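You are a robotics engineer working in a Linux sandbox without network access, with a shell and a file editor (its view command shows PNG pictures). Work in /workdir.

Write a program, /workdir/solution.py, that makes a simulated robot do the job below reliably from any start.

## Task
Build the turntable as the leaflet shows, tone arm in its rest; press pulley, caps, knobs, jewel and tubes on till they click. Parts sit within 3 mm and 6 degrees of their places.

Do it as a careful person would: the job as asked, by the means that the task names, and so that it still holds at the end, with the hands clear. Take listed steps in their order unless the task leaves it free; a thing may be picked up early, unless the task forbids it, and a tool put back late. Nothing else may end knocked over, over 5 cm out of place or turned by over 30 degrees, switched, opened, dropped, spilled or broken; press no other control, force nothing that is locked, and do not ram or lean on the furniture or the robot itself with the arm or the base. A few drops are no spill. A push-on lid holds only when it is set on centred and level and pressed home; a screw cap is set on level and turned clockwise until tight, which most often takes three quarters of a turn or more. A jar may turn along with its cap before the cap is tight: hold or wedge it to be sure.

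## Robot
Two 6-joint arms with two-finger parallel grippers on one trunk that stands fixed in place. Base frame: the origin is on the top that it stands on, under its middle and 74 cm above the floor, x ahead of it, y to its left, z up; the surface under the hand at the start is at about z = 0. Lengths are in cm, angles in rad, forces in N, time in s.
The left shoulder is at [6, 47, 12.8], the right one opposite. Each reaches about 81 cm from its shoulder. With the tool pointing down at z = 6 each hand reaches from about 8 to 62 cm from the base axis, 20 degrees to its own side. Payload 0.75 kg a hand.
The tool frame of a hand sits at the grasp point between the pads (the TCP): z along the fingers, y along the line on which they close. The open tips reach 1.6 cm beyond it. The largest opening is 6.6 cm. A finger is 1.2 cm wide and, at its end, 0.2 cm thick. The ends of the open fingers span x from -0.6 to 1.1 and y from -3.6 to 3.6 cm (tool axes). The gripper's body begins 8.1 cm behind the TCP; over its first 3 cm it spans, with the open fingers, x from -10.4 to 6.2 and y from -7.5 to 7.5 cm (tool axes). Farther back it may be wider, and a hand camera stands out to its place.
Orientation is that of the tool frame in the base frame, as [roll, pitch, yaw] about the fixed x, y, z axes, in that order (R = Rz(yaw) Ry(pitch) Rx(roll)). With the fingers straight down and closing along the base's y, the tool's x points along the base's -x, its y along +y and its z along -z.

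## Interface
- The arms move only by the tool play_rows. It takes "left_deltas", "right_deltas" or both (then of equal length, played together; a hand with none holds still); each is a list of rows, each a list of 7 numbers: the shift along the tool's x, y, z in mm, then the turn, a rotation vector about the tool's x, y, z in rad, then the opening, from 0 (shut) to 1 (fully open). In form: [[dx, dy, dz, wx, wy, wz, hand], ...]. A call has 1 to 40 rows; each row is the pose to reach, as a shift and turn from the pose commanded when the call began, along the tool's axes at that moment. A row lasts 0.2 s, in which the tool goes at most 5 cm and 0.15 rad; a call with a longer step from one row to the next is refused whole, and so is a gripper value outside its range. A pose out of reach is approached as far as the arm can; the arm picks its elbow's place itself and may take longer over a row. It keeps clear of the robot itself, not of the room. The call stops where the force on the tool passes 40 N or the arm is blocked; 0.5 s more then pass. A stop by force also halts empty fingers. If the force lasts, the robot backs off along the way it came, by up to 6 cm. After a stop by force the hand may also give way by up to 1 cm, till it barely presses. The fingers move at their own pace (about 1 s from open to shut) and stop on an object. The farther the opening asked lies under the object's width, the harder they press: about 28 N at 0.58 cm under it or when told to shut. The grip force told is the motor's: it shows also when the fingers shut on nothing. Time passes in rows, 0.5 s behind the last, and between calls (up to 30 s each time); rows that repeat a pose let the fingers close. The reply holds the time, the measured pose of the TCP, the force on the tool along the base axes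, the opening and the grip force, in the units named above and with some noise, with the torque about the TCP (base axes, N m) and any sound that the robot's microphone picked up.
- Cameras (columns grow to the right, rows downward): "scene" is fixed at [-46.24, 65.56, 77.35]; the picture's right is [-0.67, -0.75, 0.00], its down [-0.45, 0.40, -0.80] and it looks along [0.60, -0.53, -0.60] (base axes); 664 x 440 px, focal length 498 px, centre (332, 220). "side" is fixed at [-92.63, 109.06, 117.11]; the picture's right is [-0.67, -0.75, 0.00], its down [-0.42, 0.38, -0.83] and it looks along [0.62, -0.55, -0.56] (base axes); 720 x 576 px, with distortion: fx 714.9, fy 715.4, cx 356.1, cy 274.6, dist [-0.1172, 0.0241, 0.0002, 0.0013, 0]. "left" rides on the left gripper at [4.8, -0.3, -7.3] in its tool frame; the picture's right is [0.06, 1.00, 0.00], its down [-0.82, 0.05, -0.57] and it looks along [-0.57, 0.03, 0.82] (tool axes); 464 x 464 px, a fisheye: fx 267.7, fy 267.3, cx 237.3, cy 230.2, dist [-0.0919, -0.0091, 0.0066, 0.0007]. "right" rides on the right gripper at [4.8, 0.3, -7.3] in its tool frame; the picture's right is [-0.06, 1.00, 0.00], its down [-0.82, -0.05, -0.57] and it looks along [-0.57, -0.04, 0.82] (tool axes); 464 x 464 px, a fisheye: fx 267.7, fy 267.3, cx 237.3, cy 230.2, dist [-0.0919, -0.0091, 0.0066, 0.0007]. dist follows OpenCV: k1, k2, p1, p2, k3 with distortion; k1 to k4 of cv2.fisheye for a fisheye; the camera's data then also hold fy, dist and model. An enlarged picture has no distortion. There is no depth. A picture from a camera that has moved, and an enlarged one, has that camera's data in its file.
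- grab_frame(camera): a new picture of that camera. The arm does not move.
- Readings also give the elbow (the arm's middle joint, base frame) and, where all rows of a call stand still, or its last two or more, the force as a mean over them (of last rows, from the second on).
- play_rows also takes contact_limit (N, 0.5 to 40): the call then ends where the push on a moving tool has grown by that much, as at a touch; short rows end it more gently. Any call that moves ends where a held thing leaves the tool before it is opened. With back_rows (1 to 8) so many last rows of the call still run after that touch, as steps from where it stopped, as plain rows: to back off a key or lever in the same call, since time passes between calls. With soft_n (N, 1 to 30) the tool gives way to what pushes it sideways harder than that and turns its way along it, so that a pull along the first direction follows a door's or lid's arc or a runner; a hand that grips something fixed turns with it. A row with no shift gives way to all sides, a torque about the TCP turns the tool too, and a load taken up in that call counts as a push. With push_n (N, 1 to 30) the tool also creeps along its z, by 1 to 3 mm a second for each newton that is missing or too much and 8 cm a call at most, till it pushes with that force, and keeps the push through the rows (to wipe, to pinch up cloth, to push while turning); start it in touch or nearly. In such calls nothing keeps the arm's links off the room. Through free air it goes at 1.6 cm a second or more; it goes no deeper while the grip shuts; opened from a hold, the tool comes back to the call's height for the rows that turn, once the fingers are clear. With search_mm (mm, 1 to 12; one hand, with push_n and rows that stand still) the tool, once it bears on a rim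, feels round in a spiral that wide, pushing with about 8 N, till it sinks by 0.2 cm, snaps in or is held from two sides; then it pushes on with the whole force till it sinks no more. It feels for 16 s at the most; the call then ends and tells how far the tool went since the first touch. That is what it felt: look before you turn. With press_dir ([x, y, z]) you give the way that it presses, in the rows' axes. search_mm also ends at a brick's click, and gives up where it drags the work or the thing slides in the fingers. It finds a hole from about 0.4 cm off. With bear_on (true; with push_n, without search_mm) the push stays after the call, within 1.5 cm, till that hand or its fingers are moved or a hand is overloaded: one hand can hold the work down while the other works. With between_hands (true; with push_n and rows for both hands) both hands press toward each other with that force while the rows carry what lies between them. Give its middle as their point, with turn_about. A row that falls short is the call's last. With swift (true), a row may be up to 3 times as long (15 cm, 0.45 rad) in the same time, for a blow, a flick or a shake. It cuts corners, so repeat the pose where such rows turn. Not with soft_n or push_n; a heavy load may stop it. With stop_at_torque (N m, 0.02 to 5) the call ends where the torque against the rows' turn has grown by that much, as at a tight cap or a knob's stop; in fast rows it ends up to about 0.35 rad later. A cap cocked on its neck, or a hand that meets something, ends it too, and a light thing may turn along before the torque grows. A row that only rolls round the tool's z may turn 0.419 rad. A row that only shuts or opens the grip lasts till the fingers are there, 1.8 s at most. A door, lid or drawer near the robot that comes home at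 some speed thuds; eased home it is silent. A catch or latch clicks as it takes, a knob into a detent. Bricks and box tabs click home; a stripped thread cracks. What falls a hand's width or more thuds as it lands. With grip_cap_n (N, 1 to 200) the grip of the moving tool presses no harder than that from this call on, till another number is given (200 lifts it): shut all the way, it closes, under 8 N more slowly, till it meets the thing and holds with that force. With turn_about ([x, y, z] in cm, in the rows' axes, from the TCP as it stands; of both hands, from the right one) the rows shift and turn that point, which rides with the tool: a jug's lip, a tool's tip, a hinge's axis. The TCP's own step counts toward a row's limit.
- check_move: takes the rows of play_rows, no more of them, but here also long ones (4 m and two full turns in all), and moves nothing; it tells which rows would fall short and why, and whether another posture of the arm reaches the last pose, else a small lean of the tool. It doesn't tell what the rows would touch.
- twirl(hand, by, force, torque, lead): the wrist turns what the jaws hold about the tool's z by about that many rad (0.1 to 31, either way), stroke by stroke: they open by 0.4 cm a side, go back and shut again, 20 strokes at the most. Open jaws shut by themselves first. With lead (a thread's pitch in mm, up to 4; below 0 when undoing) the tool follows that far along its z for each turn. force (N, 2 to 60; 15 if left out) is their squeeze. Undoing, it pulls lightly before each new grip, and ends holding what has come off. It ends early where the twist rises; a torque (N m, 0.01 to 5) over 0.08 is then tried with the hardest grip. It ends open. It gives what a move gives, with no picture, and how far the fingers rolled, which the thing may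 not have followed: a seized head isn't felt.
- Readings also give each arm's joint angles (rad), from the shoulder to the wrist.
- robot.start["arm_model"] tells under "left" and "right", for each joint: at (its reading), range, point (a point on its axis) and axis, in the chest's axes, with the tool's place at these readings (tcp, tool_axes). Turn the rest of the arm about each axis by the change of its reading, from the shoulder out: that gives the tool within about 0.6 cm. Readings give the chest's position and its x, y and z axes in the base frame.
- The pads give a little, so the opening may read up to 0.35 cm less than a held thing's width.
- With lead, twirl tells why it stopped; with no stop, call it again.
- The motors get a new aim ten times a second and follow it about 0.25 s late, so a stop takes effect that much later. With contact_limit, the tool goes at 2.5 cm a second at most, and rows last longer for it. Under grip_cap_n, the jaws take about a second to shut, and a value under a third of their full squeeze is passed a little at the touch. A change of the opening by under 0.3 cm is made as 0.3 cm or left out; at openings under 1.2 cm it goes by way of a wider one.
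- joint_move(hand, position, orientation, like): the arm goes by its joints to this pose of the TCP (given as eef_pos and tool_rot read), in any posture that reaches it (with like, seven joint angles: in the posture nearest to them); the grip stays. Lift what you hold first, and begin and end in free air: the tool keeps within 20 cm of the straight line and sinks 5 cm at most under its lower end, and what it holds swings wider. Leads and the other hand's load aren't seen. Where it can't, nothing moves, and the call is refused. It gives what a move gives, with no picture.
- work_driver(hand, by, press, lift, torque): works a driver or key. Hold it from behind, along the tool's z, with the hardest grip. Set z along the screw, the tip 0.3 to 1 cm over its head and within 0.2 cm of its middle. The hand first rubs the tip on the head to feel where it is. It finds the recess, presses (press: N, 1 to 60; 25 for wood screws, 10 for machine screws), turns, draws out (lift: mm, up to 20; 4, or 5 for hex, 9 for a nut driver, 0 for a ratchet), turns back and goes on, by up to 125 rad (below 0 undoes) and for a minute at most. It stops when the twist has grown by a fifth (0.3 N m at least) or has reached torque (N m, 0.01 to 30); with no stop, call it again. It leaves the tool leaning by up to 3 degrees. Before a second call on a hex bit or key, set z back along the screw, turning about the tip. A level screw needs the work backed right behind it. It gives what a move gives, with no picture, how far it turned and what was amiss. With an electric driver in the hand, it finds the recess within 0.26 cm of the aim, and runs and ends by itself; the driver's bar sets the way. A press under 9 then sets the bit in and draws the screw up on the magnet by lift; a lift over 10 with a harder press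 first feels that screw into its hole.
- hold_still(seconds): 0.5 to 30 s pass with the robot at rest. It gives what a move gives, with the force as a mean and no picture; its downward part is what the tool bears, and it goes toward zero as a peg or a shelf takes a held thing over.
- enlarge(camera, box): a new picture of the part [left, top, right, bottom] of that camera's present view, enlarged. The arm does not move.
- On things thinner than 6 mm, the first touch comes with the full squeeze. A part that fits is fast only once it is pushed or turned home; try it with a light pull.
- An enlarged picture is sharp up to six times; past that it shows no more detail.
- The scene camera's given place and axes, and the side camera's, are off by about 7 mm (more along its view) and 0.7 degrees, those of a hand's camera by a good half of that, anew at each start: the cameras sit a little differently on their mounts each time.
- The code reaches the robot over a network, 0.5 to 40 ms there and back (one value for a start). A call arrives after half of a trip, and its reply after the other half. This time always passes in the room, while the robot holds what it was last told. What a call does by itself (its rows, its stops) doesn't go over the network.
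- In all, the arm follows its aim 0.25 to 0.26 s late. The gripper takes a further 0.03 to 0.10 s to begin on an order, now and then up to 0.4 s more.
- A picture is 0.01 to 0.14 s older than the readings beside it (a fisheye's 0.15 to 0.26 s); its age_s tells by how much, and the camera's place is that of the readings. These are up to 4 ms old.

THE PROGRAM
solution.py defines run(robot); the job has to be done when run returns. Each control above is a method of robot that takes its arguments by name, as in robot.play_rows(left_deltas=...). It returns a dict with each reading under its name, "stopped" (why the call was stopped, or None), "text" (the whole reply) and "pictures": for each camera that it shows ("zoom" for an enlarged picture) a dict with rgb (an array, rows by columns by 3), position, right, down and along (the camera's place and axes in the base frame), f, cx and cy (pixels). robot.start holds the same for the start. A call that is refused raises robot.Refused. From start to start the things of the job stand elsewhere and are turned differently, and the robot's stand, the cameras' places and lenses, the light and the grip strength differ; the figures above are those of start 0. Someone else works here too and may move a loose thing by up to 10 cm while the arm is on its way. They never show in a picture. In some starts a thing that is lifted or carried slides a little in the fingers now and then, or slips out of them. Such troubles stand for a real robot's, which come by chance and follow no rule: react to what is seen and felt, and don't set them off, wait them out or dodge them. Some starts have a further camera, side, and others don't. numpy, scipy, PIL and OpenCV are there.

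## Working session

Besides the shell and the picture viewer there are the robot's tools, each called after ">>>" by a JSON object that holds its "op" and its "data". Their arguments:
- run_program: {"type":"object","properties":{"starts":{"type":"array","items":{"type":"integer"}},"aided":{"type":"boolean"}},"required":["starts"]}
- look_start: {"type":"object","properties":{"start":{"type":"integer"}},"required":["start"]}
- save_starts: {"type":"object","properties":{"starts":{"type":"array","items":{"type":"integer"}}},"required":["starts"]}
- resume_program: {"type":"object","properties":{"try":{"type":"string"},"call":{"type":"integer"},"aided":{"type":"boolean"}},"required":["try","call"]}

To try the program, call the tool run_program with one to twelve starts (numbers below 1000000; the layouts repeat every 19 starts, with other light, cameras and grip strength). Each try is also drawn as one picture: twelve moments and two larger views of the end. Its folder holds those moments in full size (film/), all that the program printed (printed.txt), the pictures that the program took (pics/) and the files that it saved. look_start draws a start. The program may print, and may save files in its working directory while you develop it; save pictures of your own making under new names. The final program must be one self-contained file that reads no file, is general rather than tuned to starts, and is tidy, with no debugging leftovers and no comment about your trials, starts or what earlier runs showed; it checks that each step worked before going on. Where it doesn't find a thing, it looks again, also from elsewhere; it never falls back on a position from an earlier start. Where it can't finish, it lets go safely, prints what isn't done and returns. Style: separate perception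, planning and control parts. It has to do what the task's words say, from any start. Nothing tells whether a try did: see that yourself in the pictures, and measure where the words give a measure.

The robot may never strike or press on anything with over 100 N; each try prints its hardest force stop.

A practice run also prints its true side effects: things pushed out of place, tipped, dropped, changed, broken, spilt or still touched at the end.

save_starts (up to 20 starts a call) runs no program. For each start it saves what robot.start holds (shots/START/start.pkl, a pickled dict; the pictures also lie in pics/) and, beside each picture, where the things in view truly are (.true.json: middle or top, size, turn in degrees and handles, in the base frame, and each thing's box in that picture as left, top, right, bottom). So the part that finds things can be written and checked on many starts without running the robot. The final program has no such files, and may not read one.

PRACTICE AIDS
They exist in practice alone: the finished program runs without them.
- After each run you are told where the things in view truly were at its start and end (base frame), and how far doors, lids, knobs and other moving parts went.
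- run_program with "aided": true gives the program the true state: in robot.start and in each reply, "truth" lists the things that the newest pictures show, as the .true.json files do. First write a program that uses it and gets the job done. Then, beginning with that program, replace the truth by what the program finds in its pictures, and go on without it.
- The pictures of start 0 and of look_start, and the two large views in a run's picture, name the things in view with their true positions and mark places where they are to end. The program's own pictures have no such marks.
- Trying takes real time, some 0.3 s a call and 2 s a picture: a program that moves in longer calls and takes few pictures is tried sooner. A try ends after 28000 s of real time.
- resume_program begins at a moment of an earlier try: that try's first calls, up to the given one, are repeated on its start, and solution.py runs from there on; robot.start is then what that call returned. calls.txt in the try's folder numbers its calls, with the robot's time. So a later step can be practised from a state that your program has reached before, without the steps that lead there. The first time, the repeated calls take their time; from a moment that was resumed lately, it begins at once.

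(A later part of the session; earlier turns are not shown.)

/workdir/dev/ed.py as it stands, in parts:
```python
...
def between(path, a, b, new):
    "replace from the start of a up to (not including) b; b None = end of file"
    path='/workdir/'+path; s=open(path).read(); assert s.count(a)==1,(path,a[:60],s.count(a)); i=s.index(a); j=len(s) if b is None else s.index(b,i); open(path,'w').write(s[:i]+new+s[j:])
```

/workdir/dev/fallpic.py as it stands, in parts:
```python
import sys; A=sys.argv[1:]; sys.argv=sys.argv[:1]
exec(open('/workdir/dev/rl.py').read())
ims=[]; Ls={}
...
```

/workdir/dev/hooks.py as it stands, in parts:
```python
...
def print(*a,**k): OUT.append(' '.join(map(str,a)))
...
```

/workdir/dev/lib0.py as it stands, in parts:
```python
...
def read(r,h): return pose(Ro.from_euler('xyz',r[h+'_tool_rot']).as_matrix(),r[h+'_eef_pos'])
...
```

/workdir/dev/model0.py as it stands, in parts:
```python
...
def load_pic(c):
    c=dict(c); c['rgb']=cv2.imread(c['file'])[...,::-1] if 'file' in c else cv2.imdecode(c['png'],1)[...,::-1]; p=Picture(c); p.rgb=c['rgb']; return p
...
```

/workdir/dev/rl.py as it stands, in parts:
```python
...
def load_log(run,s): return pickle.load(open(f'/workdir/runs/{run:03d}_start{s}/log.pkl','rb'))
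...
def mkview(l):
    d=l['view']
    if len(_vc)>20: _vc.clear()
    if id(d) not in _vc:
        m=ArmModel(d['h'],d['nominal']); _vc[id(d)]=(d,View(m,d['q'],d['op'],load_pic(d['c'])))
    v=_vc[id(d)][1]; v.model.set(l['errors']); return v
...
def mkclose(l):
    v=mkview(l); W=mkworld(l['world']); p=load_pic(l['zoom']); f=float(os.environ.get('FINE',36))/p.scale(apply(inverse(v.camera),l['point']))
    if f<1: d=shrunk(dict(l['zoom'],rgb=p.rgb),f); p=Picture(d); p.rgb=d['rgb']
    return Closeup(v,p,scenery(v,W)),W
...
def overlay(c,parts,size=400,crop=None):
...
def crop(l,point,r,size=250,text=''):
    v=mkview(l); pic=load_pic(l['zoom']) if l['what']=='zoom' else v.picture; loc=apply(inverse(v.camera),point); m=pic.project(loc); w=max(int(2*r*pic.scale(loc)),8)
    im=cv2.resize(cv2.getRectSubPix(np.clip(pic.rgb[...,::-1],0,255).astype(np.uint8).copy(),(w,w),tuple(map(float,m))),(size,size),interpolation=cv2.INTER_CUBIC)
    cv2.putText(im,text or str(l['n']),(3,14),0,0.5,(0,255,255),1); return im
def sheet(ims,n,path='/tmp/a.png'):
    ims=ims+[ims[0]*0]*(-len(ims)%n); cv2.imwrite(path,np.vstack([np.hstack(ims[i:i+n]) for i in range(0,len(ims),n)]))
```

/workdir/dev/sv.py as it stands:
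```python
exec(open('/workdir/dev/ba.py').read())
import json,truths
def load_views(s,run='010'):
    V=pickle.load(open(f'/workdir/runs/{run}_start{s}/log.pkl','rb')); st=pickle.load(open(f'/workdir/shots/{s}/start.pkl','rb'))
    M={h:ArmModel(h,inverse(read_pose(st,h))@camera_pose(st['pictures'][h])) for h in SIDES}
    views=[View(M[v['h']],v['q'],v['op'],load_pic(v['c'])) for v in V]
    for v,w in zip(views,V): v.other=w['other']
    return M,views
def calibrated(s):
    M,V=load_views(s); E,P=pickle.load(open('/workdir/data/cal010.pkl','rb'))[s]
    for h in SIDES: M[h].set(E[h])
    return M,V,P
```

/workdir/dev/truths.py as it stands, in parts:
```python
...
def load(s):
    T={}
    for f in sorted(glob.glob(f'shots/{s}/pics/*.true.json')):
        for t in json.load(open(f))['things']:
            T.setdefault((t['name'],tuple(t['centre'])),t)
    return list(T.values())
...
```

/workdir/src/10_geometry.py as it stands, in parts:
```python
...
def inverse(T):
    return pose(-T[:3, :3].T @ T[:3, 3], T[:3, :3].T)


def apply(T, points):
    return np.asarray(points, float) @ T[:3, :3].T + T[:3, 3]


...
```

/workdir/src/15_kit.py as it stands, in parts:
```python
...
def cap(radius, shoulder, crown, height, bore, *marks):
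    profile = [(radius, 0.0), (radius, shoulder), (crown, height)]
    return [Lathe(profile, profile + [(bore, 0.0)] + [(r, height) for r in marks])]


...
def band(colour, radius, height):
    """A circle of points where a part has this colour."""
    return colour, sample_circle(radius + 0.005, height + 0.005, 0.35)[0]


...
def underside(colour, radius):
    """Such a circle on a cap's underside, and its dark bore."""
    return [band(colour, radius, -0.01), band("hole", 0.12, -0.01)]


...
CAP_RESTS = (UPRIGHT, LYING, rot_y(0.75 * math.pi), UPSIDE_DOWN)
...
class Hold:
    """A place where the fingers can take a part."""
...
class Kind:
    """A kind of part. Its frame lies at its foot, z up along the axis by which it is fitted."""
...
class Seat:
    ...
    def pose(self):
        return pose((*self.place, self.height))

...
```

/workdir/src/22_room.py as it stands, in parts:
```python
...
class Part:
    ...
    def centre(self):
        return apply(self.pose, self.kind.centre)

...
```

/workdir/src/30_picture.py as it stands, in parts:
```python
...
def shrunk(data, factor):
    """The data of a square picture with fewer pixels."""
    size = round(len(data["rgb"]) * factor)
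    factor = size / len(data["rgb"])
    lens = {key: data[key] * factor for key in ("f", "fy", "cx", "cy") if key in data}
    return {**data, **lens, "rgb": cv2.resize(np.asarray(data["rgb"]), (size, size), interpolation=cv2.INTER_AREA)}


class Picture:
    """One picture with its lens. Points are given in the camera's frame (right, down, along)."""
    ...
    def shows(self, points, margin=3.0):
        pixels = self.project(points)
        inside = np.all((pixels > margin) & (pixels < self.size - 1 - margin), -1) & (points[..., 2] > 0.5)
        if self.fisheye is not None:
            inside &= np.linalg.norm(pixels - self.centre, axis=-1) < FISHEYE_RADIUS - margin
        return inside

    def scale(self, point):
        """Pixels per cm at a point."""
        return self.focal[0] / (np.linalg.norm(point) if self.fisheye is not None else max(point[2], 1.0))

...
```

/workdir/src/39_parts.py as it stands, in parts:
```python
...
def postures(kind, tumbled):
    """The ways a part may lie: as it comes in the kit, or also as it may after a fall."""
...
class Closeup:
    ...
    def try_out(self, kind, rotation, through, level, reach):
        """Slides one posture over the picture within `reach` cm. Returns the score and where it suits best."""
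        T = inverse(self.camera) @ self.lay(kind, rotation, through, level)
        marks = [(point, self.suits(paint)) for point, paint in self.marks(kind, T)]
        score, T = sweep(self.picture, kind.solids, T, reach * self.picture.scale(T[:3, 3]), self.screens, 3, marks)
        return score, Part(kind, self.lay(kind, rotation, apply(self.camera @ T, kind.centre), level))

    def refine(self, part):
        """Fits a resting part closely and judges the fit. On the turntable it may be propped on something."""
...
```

```bash
cd /workdir && cat src/30_picture.py; cat src/65_rig.py
```

```text
# =============================================================================
# Perception: pictures, and fitting known shapes to their edges
# =============================================================================

PIXEL_ORIGIN = -0.5
FISHEYE_RADIUS = 250.0
EDGE_NOISE, EDGE_HALF = 1.5, 5.0     # slopes of colour that count as no edge, and as half a clear one


def values_at(image, pixels):
    """An image's values at an array of pixels with two leading dimensions."""
    return cv2.remap(image, np.asarray(pixels, np.float32), None, cv2.INTER_LINEAR, borderMode=cv2.BORDER_REPLICATE)


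def shrunk(data, factor):
    """The data of a square picture with fewer pixels."""
    size = round(len(data["rgb"]) * factor)
    factor = size / len(data["rgb"])
    lens = {key: data[key] * factor for key in ("f", "fy", "cx", "cy") if key in data}
    return {**data, **lens, "rgb": cv2.resize(np.asarray(data["rgb"]), (size, size), interpolation=cv2.INTER_AREA)}


class Picture:
    """One picture with its lens. Points are given in the camera's frame (right, down, along)."""

    def __init__(self, data):
        rgb = np.asarray(data["rgb"], np.float32)
        self.size = np.array(rgb.shape[1::-1])
        self.focal = np.array([data["f"], data.get("fy", data["f"])])
        self.centre = np.array([data["cx"], data["cy"]]) + PIXEL_ORIGIN
        self.fisheye = np.array(data["dist"]) if data.get("model") == "fisheye" else None
        self.smooth = cv2.GaussianBlur(rgb, (0, 0), 0.9)
        self.evened = self.smooth * np.float32(np.clip(140 / (np.percentile(rgb, 75) + 1), 0.8, 2.2))

    def project(self, points):
        if self.fisheye is None:
            return points[..., :2] / np.maximum(points[..., 2:], 1e-3) * self.focal + self.centre
        radial = np.linalg.norm(points[..., :2], axis=-1, keepdims=True) + 1e-12
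        return points[..., :2] / radial * self.bend(np.arctan2(radial, points[..., 2:])) * self.focal + self.centre

    def bend(self, angle):
        k, a = self.fisheye, angle * angle
        return angle * (1 + a * (k[0] + a * (k[1] + a * (k[2] + a * k[3]))))

    def rays(self, pixels):
        """Unit directions through the given pixels."""
        flat = (np.asarray(pixels, float) - self.centre) / self.focal
        if self.fisheye is None:
            return unit(np.concatenate([flat, np.ones_like(flat[..., :1])], -1))
        table = np.linspace(0, 1.6, 400)
        angle = np.interp(np.linalg.norm(flat, axis=-1, keepdims=True), self.bend(table), table)
        return np.concatenate([unit(flat) * np.sin(angle), np.cos(angle)], -1)

    def grid(self, stride=1):
        """Unit directions through every `stride`-th pixel."""
        u, v = (np.arange(0, size, stride) + (stride - 1) / 2 for size in self.size)
        return self.rays(np.stack(np.meshgrid(u, v), -1))

    def shows(self, points, margin=3.0):
        pixels = self.project(points)
        inside = np.all((pixels > margin) & (pixels < self.size - 1 - margin), -1) & (points[..., 2] > 0.5)
        if self.fisheye is not None:
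            inside &= np.linalg.norm(pixels - self.centre, axis=-1) < FISHEYE_RADIUS - margin
        return inside

    def scale(self, point):
        """Pixels per cm at a point."""
        return self.focal[0] / (np.linalg.norm(point) if self.fisheye is not None else max(point[2], 1.0))

    def trace(self, points, tangents):
        """Pixels of edge points, and the edges' normals in the picture."""
        pixels = self.project(points)
        along = unit(self.project(points + 1e-3 * tangents) - pixels)
        return pixels, np.stack([-along[..., 1], along[..., 0]], -1)

    def find_edges(self, pixels, normals, reach):
        """For each point, the offset along its normal of the likeliest edge, and that edge's clarity (0 to 1)."""
        steps = np.arange(-reach - 1.5, reach + 1.51, 0.5)
        across = pixels[:, None] + steps[:, None] * normals[:, None]
        aside = np.stack([normals[:, 1], -normals[:, 0]], 1)[:, None] * 1.5
        left, middle, right = (values_at(self.evened, across + side * aside) for side in (-1, 0, 1))
        profile = (left + middle + right) / 3
        slope = np.linalg.norm(profile[:, 2:] - profile[:, :-2], axis=2)
        askew = np.linalg.norm(right - left, axis=2)[:, 2:-2] / 3
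        before, here, after = slope[:, :-2], slope[:, 1:-1], slope[:, 2:]
        strength = np.maximum(here - 1.5 * askew - EDGE_NOISE, 0) * ((here >= before) & (here > after))
        clarity = strength / (strength + EDGE_HALF)
        best = np.argmax(clarity * np.exp(-0.8 * (steps[2:-2] / reach) ** 2), axis=1)
        before, here, after, clarity = (a[np.arange(len(best)), best] for a in (before, here, after, clarity))
        fine = 0.25 * (before - after) / np.minimum(before - 2 * here + after, -1e-6)
        return steps[2:-2][best] + np.clip(fine, -0.25, 0.25), clarity

    @functools.lru_cache(maxsize=6)
    def edge_maps(self, slack):
        """For each of eight edge directions, how clearly such an edge lies within `slack` pixels of each pixel."""
        gx, gy = (cv2.Sobel(self.evened, cv2.CV_32F, *order, scale=1 / 8) for order in ((1, 0), (0, 1)))
        xx, xy, yy = (gx * gx).sum(2), (gx * gy).sum(2), (gy * gy).sum(2)
        maps = []
        for angle in np.arange(8) * math.pi / 8:
            c, s = math.cos(angle), math.sin(angle)
            across, along = (np.sqrt(np.maximum(a * a * xx + 2 * a * b * xy + b * b * yy, 0)) for a, b in ((c, s), (-s, c)))
            strength = np.maximum(across - 1.5 * along - EDGE_NOISE, 0)
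            clarity = cv2.dilate(strength / (strength + EDGE_HALF), np.ones((2 * slack + 1,) * 2))
            maps.append(cv2.GaussianBlur(clarity, (0, 0), 0.5 + 0.5 * slack))
        return maps


def showing(picture, T, points, screens):
    """Which points of a thing that stands at T are in the picture and not behind the screens.

    `screens` lists (solids, pose) of other things that may stand in the way.
    """
    keep = picture.shows(apply(T, points))
    for others, at in screens:
        keep[keep] = ~hidden_by(others, inverse(at)[:3, 3], apply(inverse(at) @ T, points[keep]))
    return keep


def edges_in(picture, solids, T, screens=(), pitch=4.0, most=900):
    """The edge points and tangents of `solids` (in their own frame) that show when they stand at T."""
    nearest = min((apply(T, solid.centre) for solid in solids), key=np.linalg.norm)
    points, tangents = visible_edges(solids, inverse(T)[:3, 3], max(pitch / picture.scale(nearest), 0.02))
    keep = np.flatnonzero(showing(picture, T, points, screens))
    keep = keep[np.unique(np.linspace(0, len(keep) - 1, min(most, len(keep))).astype(int))]
    return points[keep], tangents[keep]


def sweep(picture, solids, T, reach, screens=(), slack=1, marks=()):
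    """Slide the outline of `solids` over the picture by up to `reach` pixels. Returns the best score and pose.

    `marks` pairs further points of the solids with maps that tell how well each pixel suits them.
    """
    points, tangents = edges_in(picture, solids, T, screens, most=300)
    if len(points) < 10:
        return 0.0, T
    pixels, normals = picture.trace(apply(T, points), tangents @ T[:3, :3].T)
    bins = np.round(np.arctan2(normals[:, 1], normals[:, 0]) * 8 / math.pi).astype(int) % 8
    maps, reach = picture.edge_maps(slack), int(reach)
    scores = summed_windows([maps[k] for k in bins], pixels, reach)
    if marks:
        spots, suits = zip(*marks)
        scores = (scores + summed_windows(suits, picture.project(apply(T, spots)), reach)) / 2
    v, u = np.unravel_index(np.argmax(scores), scores.shape)
    middle = pixels.mean(0)
    turn = turn_between(*picture.rays([middle, middle + [u - reach, v - reach]]))
    return float(scores[v, u]), pose(rotation=turn) @ T


def summed_windows(maps, pixels, reach):
    """The mean of the square windows about each pixel in its map."""
    total, side = np.zeros((2 * reach + 1,) * 2, np.float32), 2 * reach + 1
    for image, (u, v) in zip(maps, np.round(pixels).astype(int) - reach):
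        window = image[max(v, 0):max(v + side, 0), max(u, 0):max(u + side, 0)]
        total[max(-v, 0):, max(-u, 0):][:window.shape[0], :window.shape[1]] += window
    return total / len(pixels)


@dataclass
class Fit:
    pose: np.ndarray          # of the thing, in the camera's frame
    information: np.ndarray   # what the edges alone tell about nudges of that pose
    support: float            # how clearly the expected edges were found, 0 to 1
    count: int                # edge points that were looked for


def fit_edges(pictures, solids, start, prior, screens=(), reaches=(8, 5, 3, 2, 2), expected=None):
    """Move `solids` from pose `start` till their edges lie on those of the pictures (all from one viewpoint).

    `prior` is the information matrix that holds the pose near `expected`.
    """
    T, expected = start, start if expected is None else expected
    information, support, count = np.zeros((6, 6)), 0.0, 0
    for reach in reaches:
        found = []
        for picture in pictures:
            points, tangents = edges_in(picture, solids, T, screens)
            if len(points) > 5:
                pixels, normals = picture.trace(apply(T, points), tangents @ T[:3, :3].T)
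                offsets, clarity = picture.find_edges(pixels, normals, reach)
                found.append((picture, points, normals, (pixels * normals).sum(1) + offsets, clarity))
        if not found:
            return Fit(T, np.zeros((6, 6)), 0.0, 0)

        def misses(at):
            return np.concatenate([(p.project(apply(at, points)) * normals).sum(1) - levels
                                   for p, points, normals, levels, _ in found])

        clarity = np.concatenate([entry[4] for entry in found])
        miss = misses(T)
        slopes = np.stack([(misses(nudged(T, step)) - miss) / 1e-4 for step in 1e-4 * np.eye(6)], 1)
        pull, step = difference(expected, T), np.zeros(6)
        for width in (0.6 * reach, 0.4 * reach, 0.3 * reach, 0.25 * reach):
            weights = clarity ** 2 / (1 + ((miss + slopes @ step) / width) ** 2) ** 2 / (0.75 * reach) ** 2
            information = slopes.T @ (weights[:, None] * slopes)
            step = np.linalg.solve(information + prior, prior @ pull - slopes.T @ (weights * miss))
        T = nudged(T, step)
        support, count = float(np.mean(clarity * np.exp(-((miss + slopes @ step) / 1.2) ** 2))), len(miss)
    return Fit(T, information, support, count)


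class Rig:
    """Both arms with their cameras. One arm works at a time, while the other is parked."""

    def __init__(self, robot, world):
        self.robot, self.world = robot, world
        start = robot.start
        self.models = {side: ArmModel(side, inverse(read_pose(start, side)) @ camera_pose(start["pictures"][side]))
                       for side in SIDES}
        self.arms = {side: Arm(robot, side, self.models[side]) for side in SIDES}
        self.working = None
        self.answers = {}      # what the robot has said about reaching poses

    def begin(self):
        for side in sorted(SIDES, key=lambda side: -abs(self.arms[side].pose[1, 3])):
            self.arms[side].jump(parking(side))

    def listen(self):
        for arm in self.arms.values():
            arm.clicked = False

    @property
    def clicked(self):
        """Whether there has been a click since the robot began to listen."""
        return any(arm.clicked for arm in self.arms.values())

    def obstacles(self, side, without=None):
        return Obstacles(side, self.world, without)

    def scenery(self, side, without=None):
        """The known solids that may stand in the way of this arm's camera."""
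        return self.world.furniture() + BASE_PLATES + self.world.things(without) + other_arm(side)

    def use(self, side):
        """Parks any other arm that has been working, and returns this one."""
        if self.working not in (None, side):
            self.travel(self.working, parking(self.working))
        self.working = side
        return self.arms.get(side)

    def in_reach(self, side, tool, opening):
        """Whether the robot lets the tool go there; near its own body it is asked."""
        arm, q, hull = self.arms[side], joints_for(side, tool), bare_hull(opening)
        if not within_limits(arm.model.read_joints(q), 0.04):
            return False
        if (q[2] < 2.72 and base_margin(side, apply(tool, hull.guarded)) > 2.5
                and nearest(MAST, apply(tool, hull.points), 2.0) >= 2.0):
            return True
        key = side, *np.round(q, 3), opening
        if key not in self.answers:
            self.use(None)
            descent = rising(side, tool, 16.0)[::-1]
            path = [*np.linspace(arm.joints, descent[0], 16)[1:], *descent[1:]]
            rows = unwound(arm.rows_to([arm.model.read_joints(q) for q in path], opening / FULL_OPENING))
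            try:
                answer = self.robot.check_move(**{f"{side}_deltas": rows})["text"]
                self.answers[key] = "reaches the last pose" not in answer
            except self.robot.Refused:
                return base_margin(side, apply(tool, hull.guarded)) > 0.5
        return self.answers[key]

    def travel(self, side, goal):
        arm = self.use(side)
        if not arm.aim_known:
            arm.reach(raised(side, arm.pose, max(arm.pose[2, 3] + 3.0, 16.0)))
            arm.jump(arm.read)
        hull = Hull(max(arm.opening, arm.jaws * FULL_OPENING), arm.load.solids if arm.load else ())
        path = route(self.obstacles(side), arm.joints, goal, hull)
        if path is None:
            raise Trouble(f"no clear way for the {side} arm")
        arm.follow(paced(side, path), rest=2)
        miss = np.linalg.norm(difference(arm.pose, tool_pose(side, goal))[:3])
        if miss > 4.0:
            arm.jump(arm.read)
            raise Trouble(f"the {side} arm has not come where it was sent")
        if miss > 0.8:
            arm.jump(arm.aim)
            arm.follow([goal], rest=2)

    def look(self, side):
        arm = self.arms[side]
        picture = Picture(self.robot.grab_frame(camera=side)["pictures"][side])
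        return View(arm.model, arm.read, arm.opening, picture)

    def zoom(self, view, point, radius):
        """An enlarged picture of a ball about a point of the base frame. The arm must not have moved since the view."""
        local = apply(inverse(view.camera), point)
        size = view.picture.size[0]
        half = np.clip(1.1 * radius * view.picture.scale(local), size / 12, size / 2)
        middle = np.clip(view.picture.project(local), half, size - half)
        box = np.round([*(middle - half), *(middle + half)]).astype(int).tolist()
        return Picture(self.robot.enlarge(camera=view.side, box=box)["pictures"]["zoom"])
```

```bash
cd /workdir && python3 - <<'E'
exec(open('dev/ed.py').read())
between('src/30_picture.py','def shrunk','class Picture','')
E
sed -n 10,22p src/30_picture.py; cat dev/ed.py
python3 - <<'E'
s=open('/workdir/dev/rl.py').read()
s=s.replace("; f=float(os.environ.get('FINE',36))/p.scale(apply(inverse(v.camera),l['point']))\n    if f<1: d=shrunk(dict(l['zoom'],rgb=p.rgb),f); p=Picture(d); p.rgb=d['rgb']","")
open('/workdir/dev/rl.py','w').write(s)
import pickle
C=pickle.load(open('/workdir/runs/035_start1/calls.pkl','rb'))
seen={}
for c in C:
    for t in c.get('truth',[]):
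        seen.setdefault((t['name'],round(t.get('tilt',0)/20)),t)
for k,t in sorted(seen.items()): print(k,t['size'],t['centre'][2],t.get('tilt'))
E
```

```text
def values_at(image, pixels):
    """An image's values at an array of pixels with two leading dimensions."""
    return cv2.remap(image, np.asarray(pixels, np.float32), None, cv2.INTER_LINEAR, borderMode=cv2.BORDER_REPLICATE)


class Picture:
    """One picture with its lens. Points are given in the camera's frame (right, down, along)."""

    def __init__(self, data):
        rgb = np.asarray(data["rgb"], np.float32)
        self.size = np.array(rgb.shape[1::-1])
        self.focal = np.array([data["f"], data.get("fy", data["f"])])
        self.centre = np.array([data["cx"], data["cy"]]) + PIXEL_ORIGIN
def sub(path, a, b):
    path='/workdir/'+path; s=open(path).read(); assert s.count(a)==1,(path,a[:60],s.count(a)); open(path,'w').write(s.replace(a,b))
def between(path, a, b, new):
    "replace from the start of a up to (not including) b; b None = end of file"
    path='/workdir/'+path; s=open(path).read(); assert s.count(a)==1,(path,a[:60],s.count(a)); i=s.index(a); j=len(s) if b is None else s.index(b,i); open(path,'w').write(s[:i]+new+s[j:])
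('arm pillar', 0) [2.6, 2.6, 5.8] 2.9 0
('arm rest', 0) [1.9, 2.4, 5.8] 2.9 0
('arm rest', 1) [1.9, 2.4, 5.8] 10.6 11
('arm rest', 5) [1.9, 2.4, 5.8] 5.6 101
('capacitor', 0) [2.0, 2.0, 3.8] 1.9 0
('capacitor', 4) [2.0, 2.0, 3.8] 1.0 90
('counterweight', 0) [2.5, 2.5, 1.3] 0.7 0
('drive drum', 0) [5.4, 5.4, 2.5] 1.3 0
('idler cap', 0) [1.4, 1.4, 1.1] 0.6 0
('idler wheel', 0) [3.5, 3.5, 0.9] 0.5 0
('lamp jewel', 0) [1.6, 1.6, 1.4] 0.7 0
('motor', 0) [3.2, 3.2, 4.6] 2.3 0
('motor pulley', 0) [1.5, 1.5, 1.4] 0.7 0
('motor pulley', 4) [1.5, 1.5, 1.4] 0.7 87
('plain knob', 0) [2.3, 2.3, 1.8] 0.9 0
('platter', 0) [18.0, 18.0, 3.8] 1.9 0
('spindle cap', 0) [1.9, 1.9, 1.4] 0.7 0
('spindle cap', 4) [1.9, 1.9, 1.4] 0.9 85
('thrust bearing', 0) [2.2, 2.2, 1.2] 0.6 0
('thrust bearing', 4) [2.2, 2.2, 1.2] 2.5 90
('thrust bearing', 5) [2.2, 2.2, 1.2] 1.8 91
('thrust bearing', 9) [2.2, 2.2, 1.2] 12.8 179
('tone arm', 0) [2.2, 19.5, 3.1] 1.6 0
('turntable plinth', 0) [34.0, 22.0, 10.9] 5.5 0
```

```bash
cd /workdir && cat > /tmp/p1.py <<'E'
import sys; sys.argv=sys.argv[:1]
exec(open('/workdir/dev/rl.py').read())
ims=[]
for s in (1,8,4,12):
    L=load_log(35,s); C=pickle.load(open(f'/workdir/runs/035_start{s}/calls.pkl','rb'))
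    k=0
    for l in L:
        if l['what'] in('zoom','look') and l['step']==1 and 'view' in l:
            T=[t for c in C[max(l['n']-2,0):l['n']+1] for t in c.get('truth',[]) if 'pulley' in t['name']]
            if not T or T[-1]['tilt']<50: continue
            v=mkview(l); pic=load_pic(l['zoom']) if l['what']=='zoom' else v.picture; loc=apply(inverse(v.camera),np.array(T[-1]['centre']))
            if l['what']=='zoom' and pic.shows(loc) and k<4:
                ims.append(crop(l,np.array(T[-1]['centre']),1.7,330,f"{s}:{l['n']} t{T[-1]['tilt']} y{T[-1]['yaw']}")); k+=1
sheet(ims,4); print(len(ims))
E
python3 /tmp/p1.py
```

```text
4
```

View /tmp/a.png

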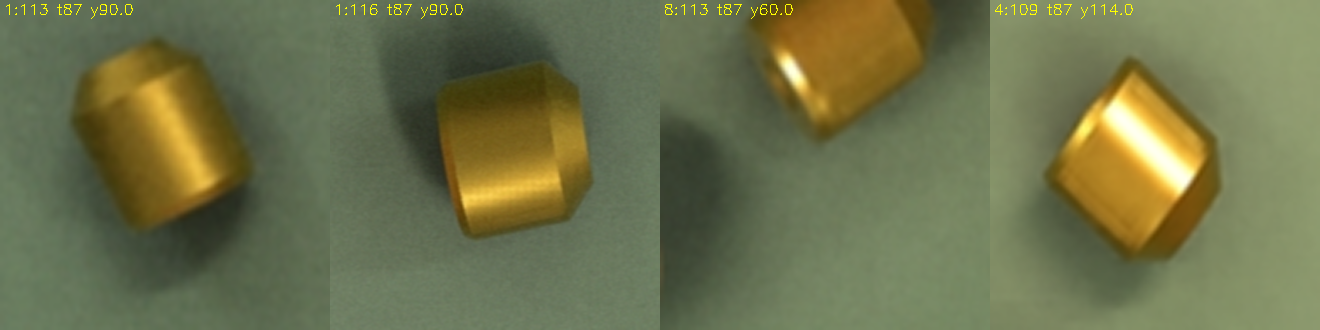

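```bash
cd /workdir && cat > /tmp/p2.py <<'E'
import sys; sys.argv=sys.argv[:1]
exec(open('/workdir/dev/rl.py').read())
CS=[]
for s,n in ((1,113),(1,116),(4,109),(8,113)):
    L=load_log(35,s); l=[l for l in L if l['n']==n and l['what']=='zoom'][0]; c,W=mkclose(l); CS.append((c,l))
ims=[]
for r,sh,cr,h in [(0.75,1.0,0.45,1.3),(0.75,1.05,0.45,1.35),(0.75,1.1,0.45,1.4),(0.73,1.05,0.43,1.35),(0.73,1.1,0.43,1.4),(0.75,1.15,0.45,1.45)]:
    K=Kind("motor pulley", cap(r,sh,cr,h,0.22),[band("brass", 0.25, h), band("brass", (r+cr)/2, (sh+h)/2), band("brass", r, 0.5), *underside("brass", 0.55)],[Hold(1.5, 0.35)], rests=CAP_RESTS)
    out=[]
    for c,l in CS:
        tries=[c.try_out(K,R,l['point'],0.0,2.0) for R in postures(K,True)]
        order=np.argsort([-t[0] for t in tries])
        S=[(c.refine(tries[i][1]),k) for k,i in enumerate(order)]
        b,k=max(S,key=lambda x:x[0].score); out.append(f'rank{k} z{b.part.pose[2,2]:.1f} e{b.edges:.2f} c{b.colours:.2f} ={b.score:.2f} h{b.part.centre[2]:.2f}')
        if h in(1.3,1.4) and r==0.75: ims.append(overlay(c,[b.part],330,1.5))
    print(r,sh,cr,h,' | '.join(out))
sheet(ims,4)
E
python3 /tmp/p2.py
```

```text
0.75 1.0 0.45 1.3 rank8 z-0.0 e0.30 c0.79 =0.50 h0.74 | rank1 z0.0 e0.35 c0.58 =0.49 h0.75 | rank11 z0.0 e0.45 c0.49 =0.54 h0.75 | rank19 z0.0 e0.41 c0.50 =0.52 h0.74
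0.75 1.05 0.45 1.35 rank10 z0.0 e0.34 c0.71 =0.51 h0.74 | rank1 z0.0 e0.30 c0.56 =0.45 h0.71 | rank13 z0.0 e0.46 c0.44 =0.53 h0.74 | rank22 z0.0 e0.41 c0.50 =0.51 h0.73
0.75 1.1 0.45 1.4 rank8 z0.0 e0.45 c0.65 =0.57 h0.74 | rank1 z0.0 e0.39 c0.56 =0.51 h0.73 | rank11 z0.0 e0.39 c0.44 =0.48 h0.74 | rank26 z-0.0 e0.34 c0.48 =0.46 h0.74
0.73 1.05 0.43 1.35 rank11 z-0.0 e0.33 c0.82 =0.53 h0.72 | rank0 z0.0 e0.31 c0.56 =0.46 h0.72 | rank9 z0.0 e0.50 c0.47 =0.56 h0.73 | rank22 z0.0 e0.43 c0.51 =0.53 h0.72
0.73 1.1 0.43 1.4 rank7 z0.0 e0.48 c0.66 =0.59 h0.73 | rank10 z0.0 e0.38 c0.64 =0.53 h0.75 | rank8 z0.0 e0.41 c0.45 =0.50 h0.72 | rank27 z0.0 e0.35 c0.50 =0.48 h0.73
0.75 1.15 0.45 1.45 rank6 z0.0 e0.37 c0.62 =0.51 h0.74 | rank1 z-0.0 e0.29 c0.59 =0.45 h0.73 | rank14 z-0.0 e0.35 c0.44 =0.46 h0.73 | rank27 z0.0 e0.36 c0.48 =0.48 h0.73
```

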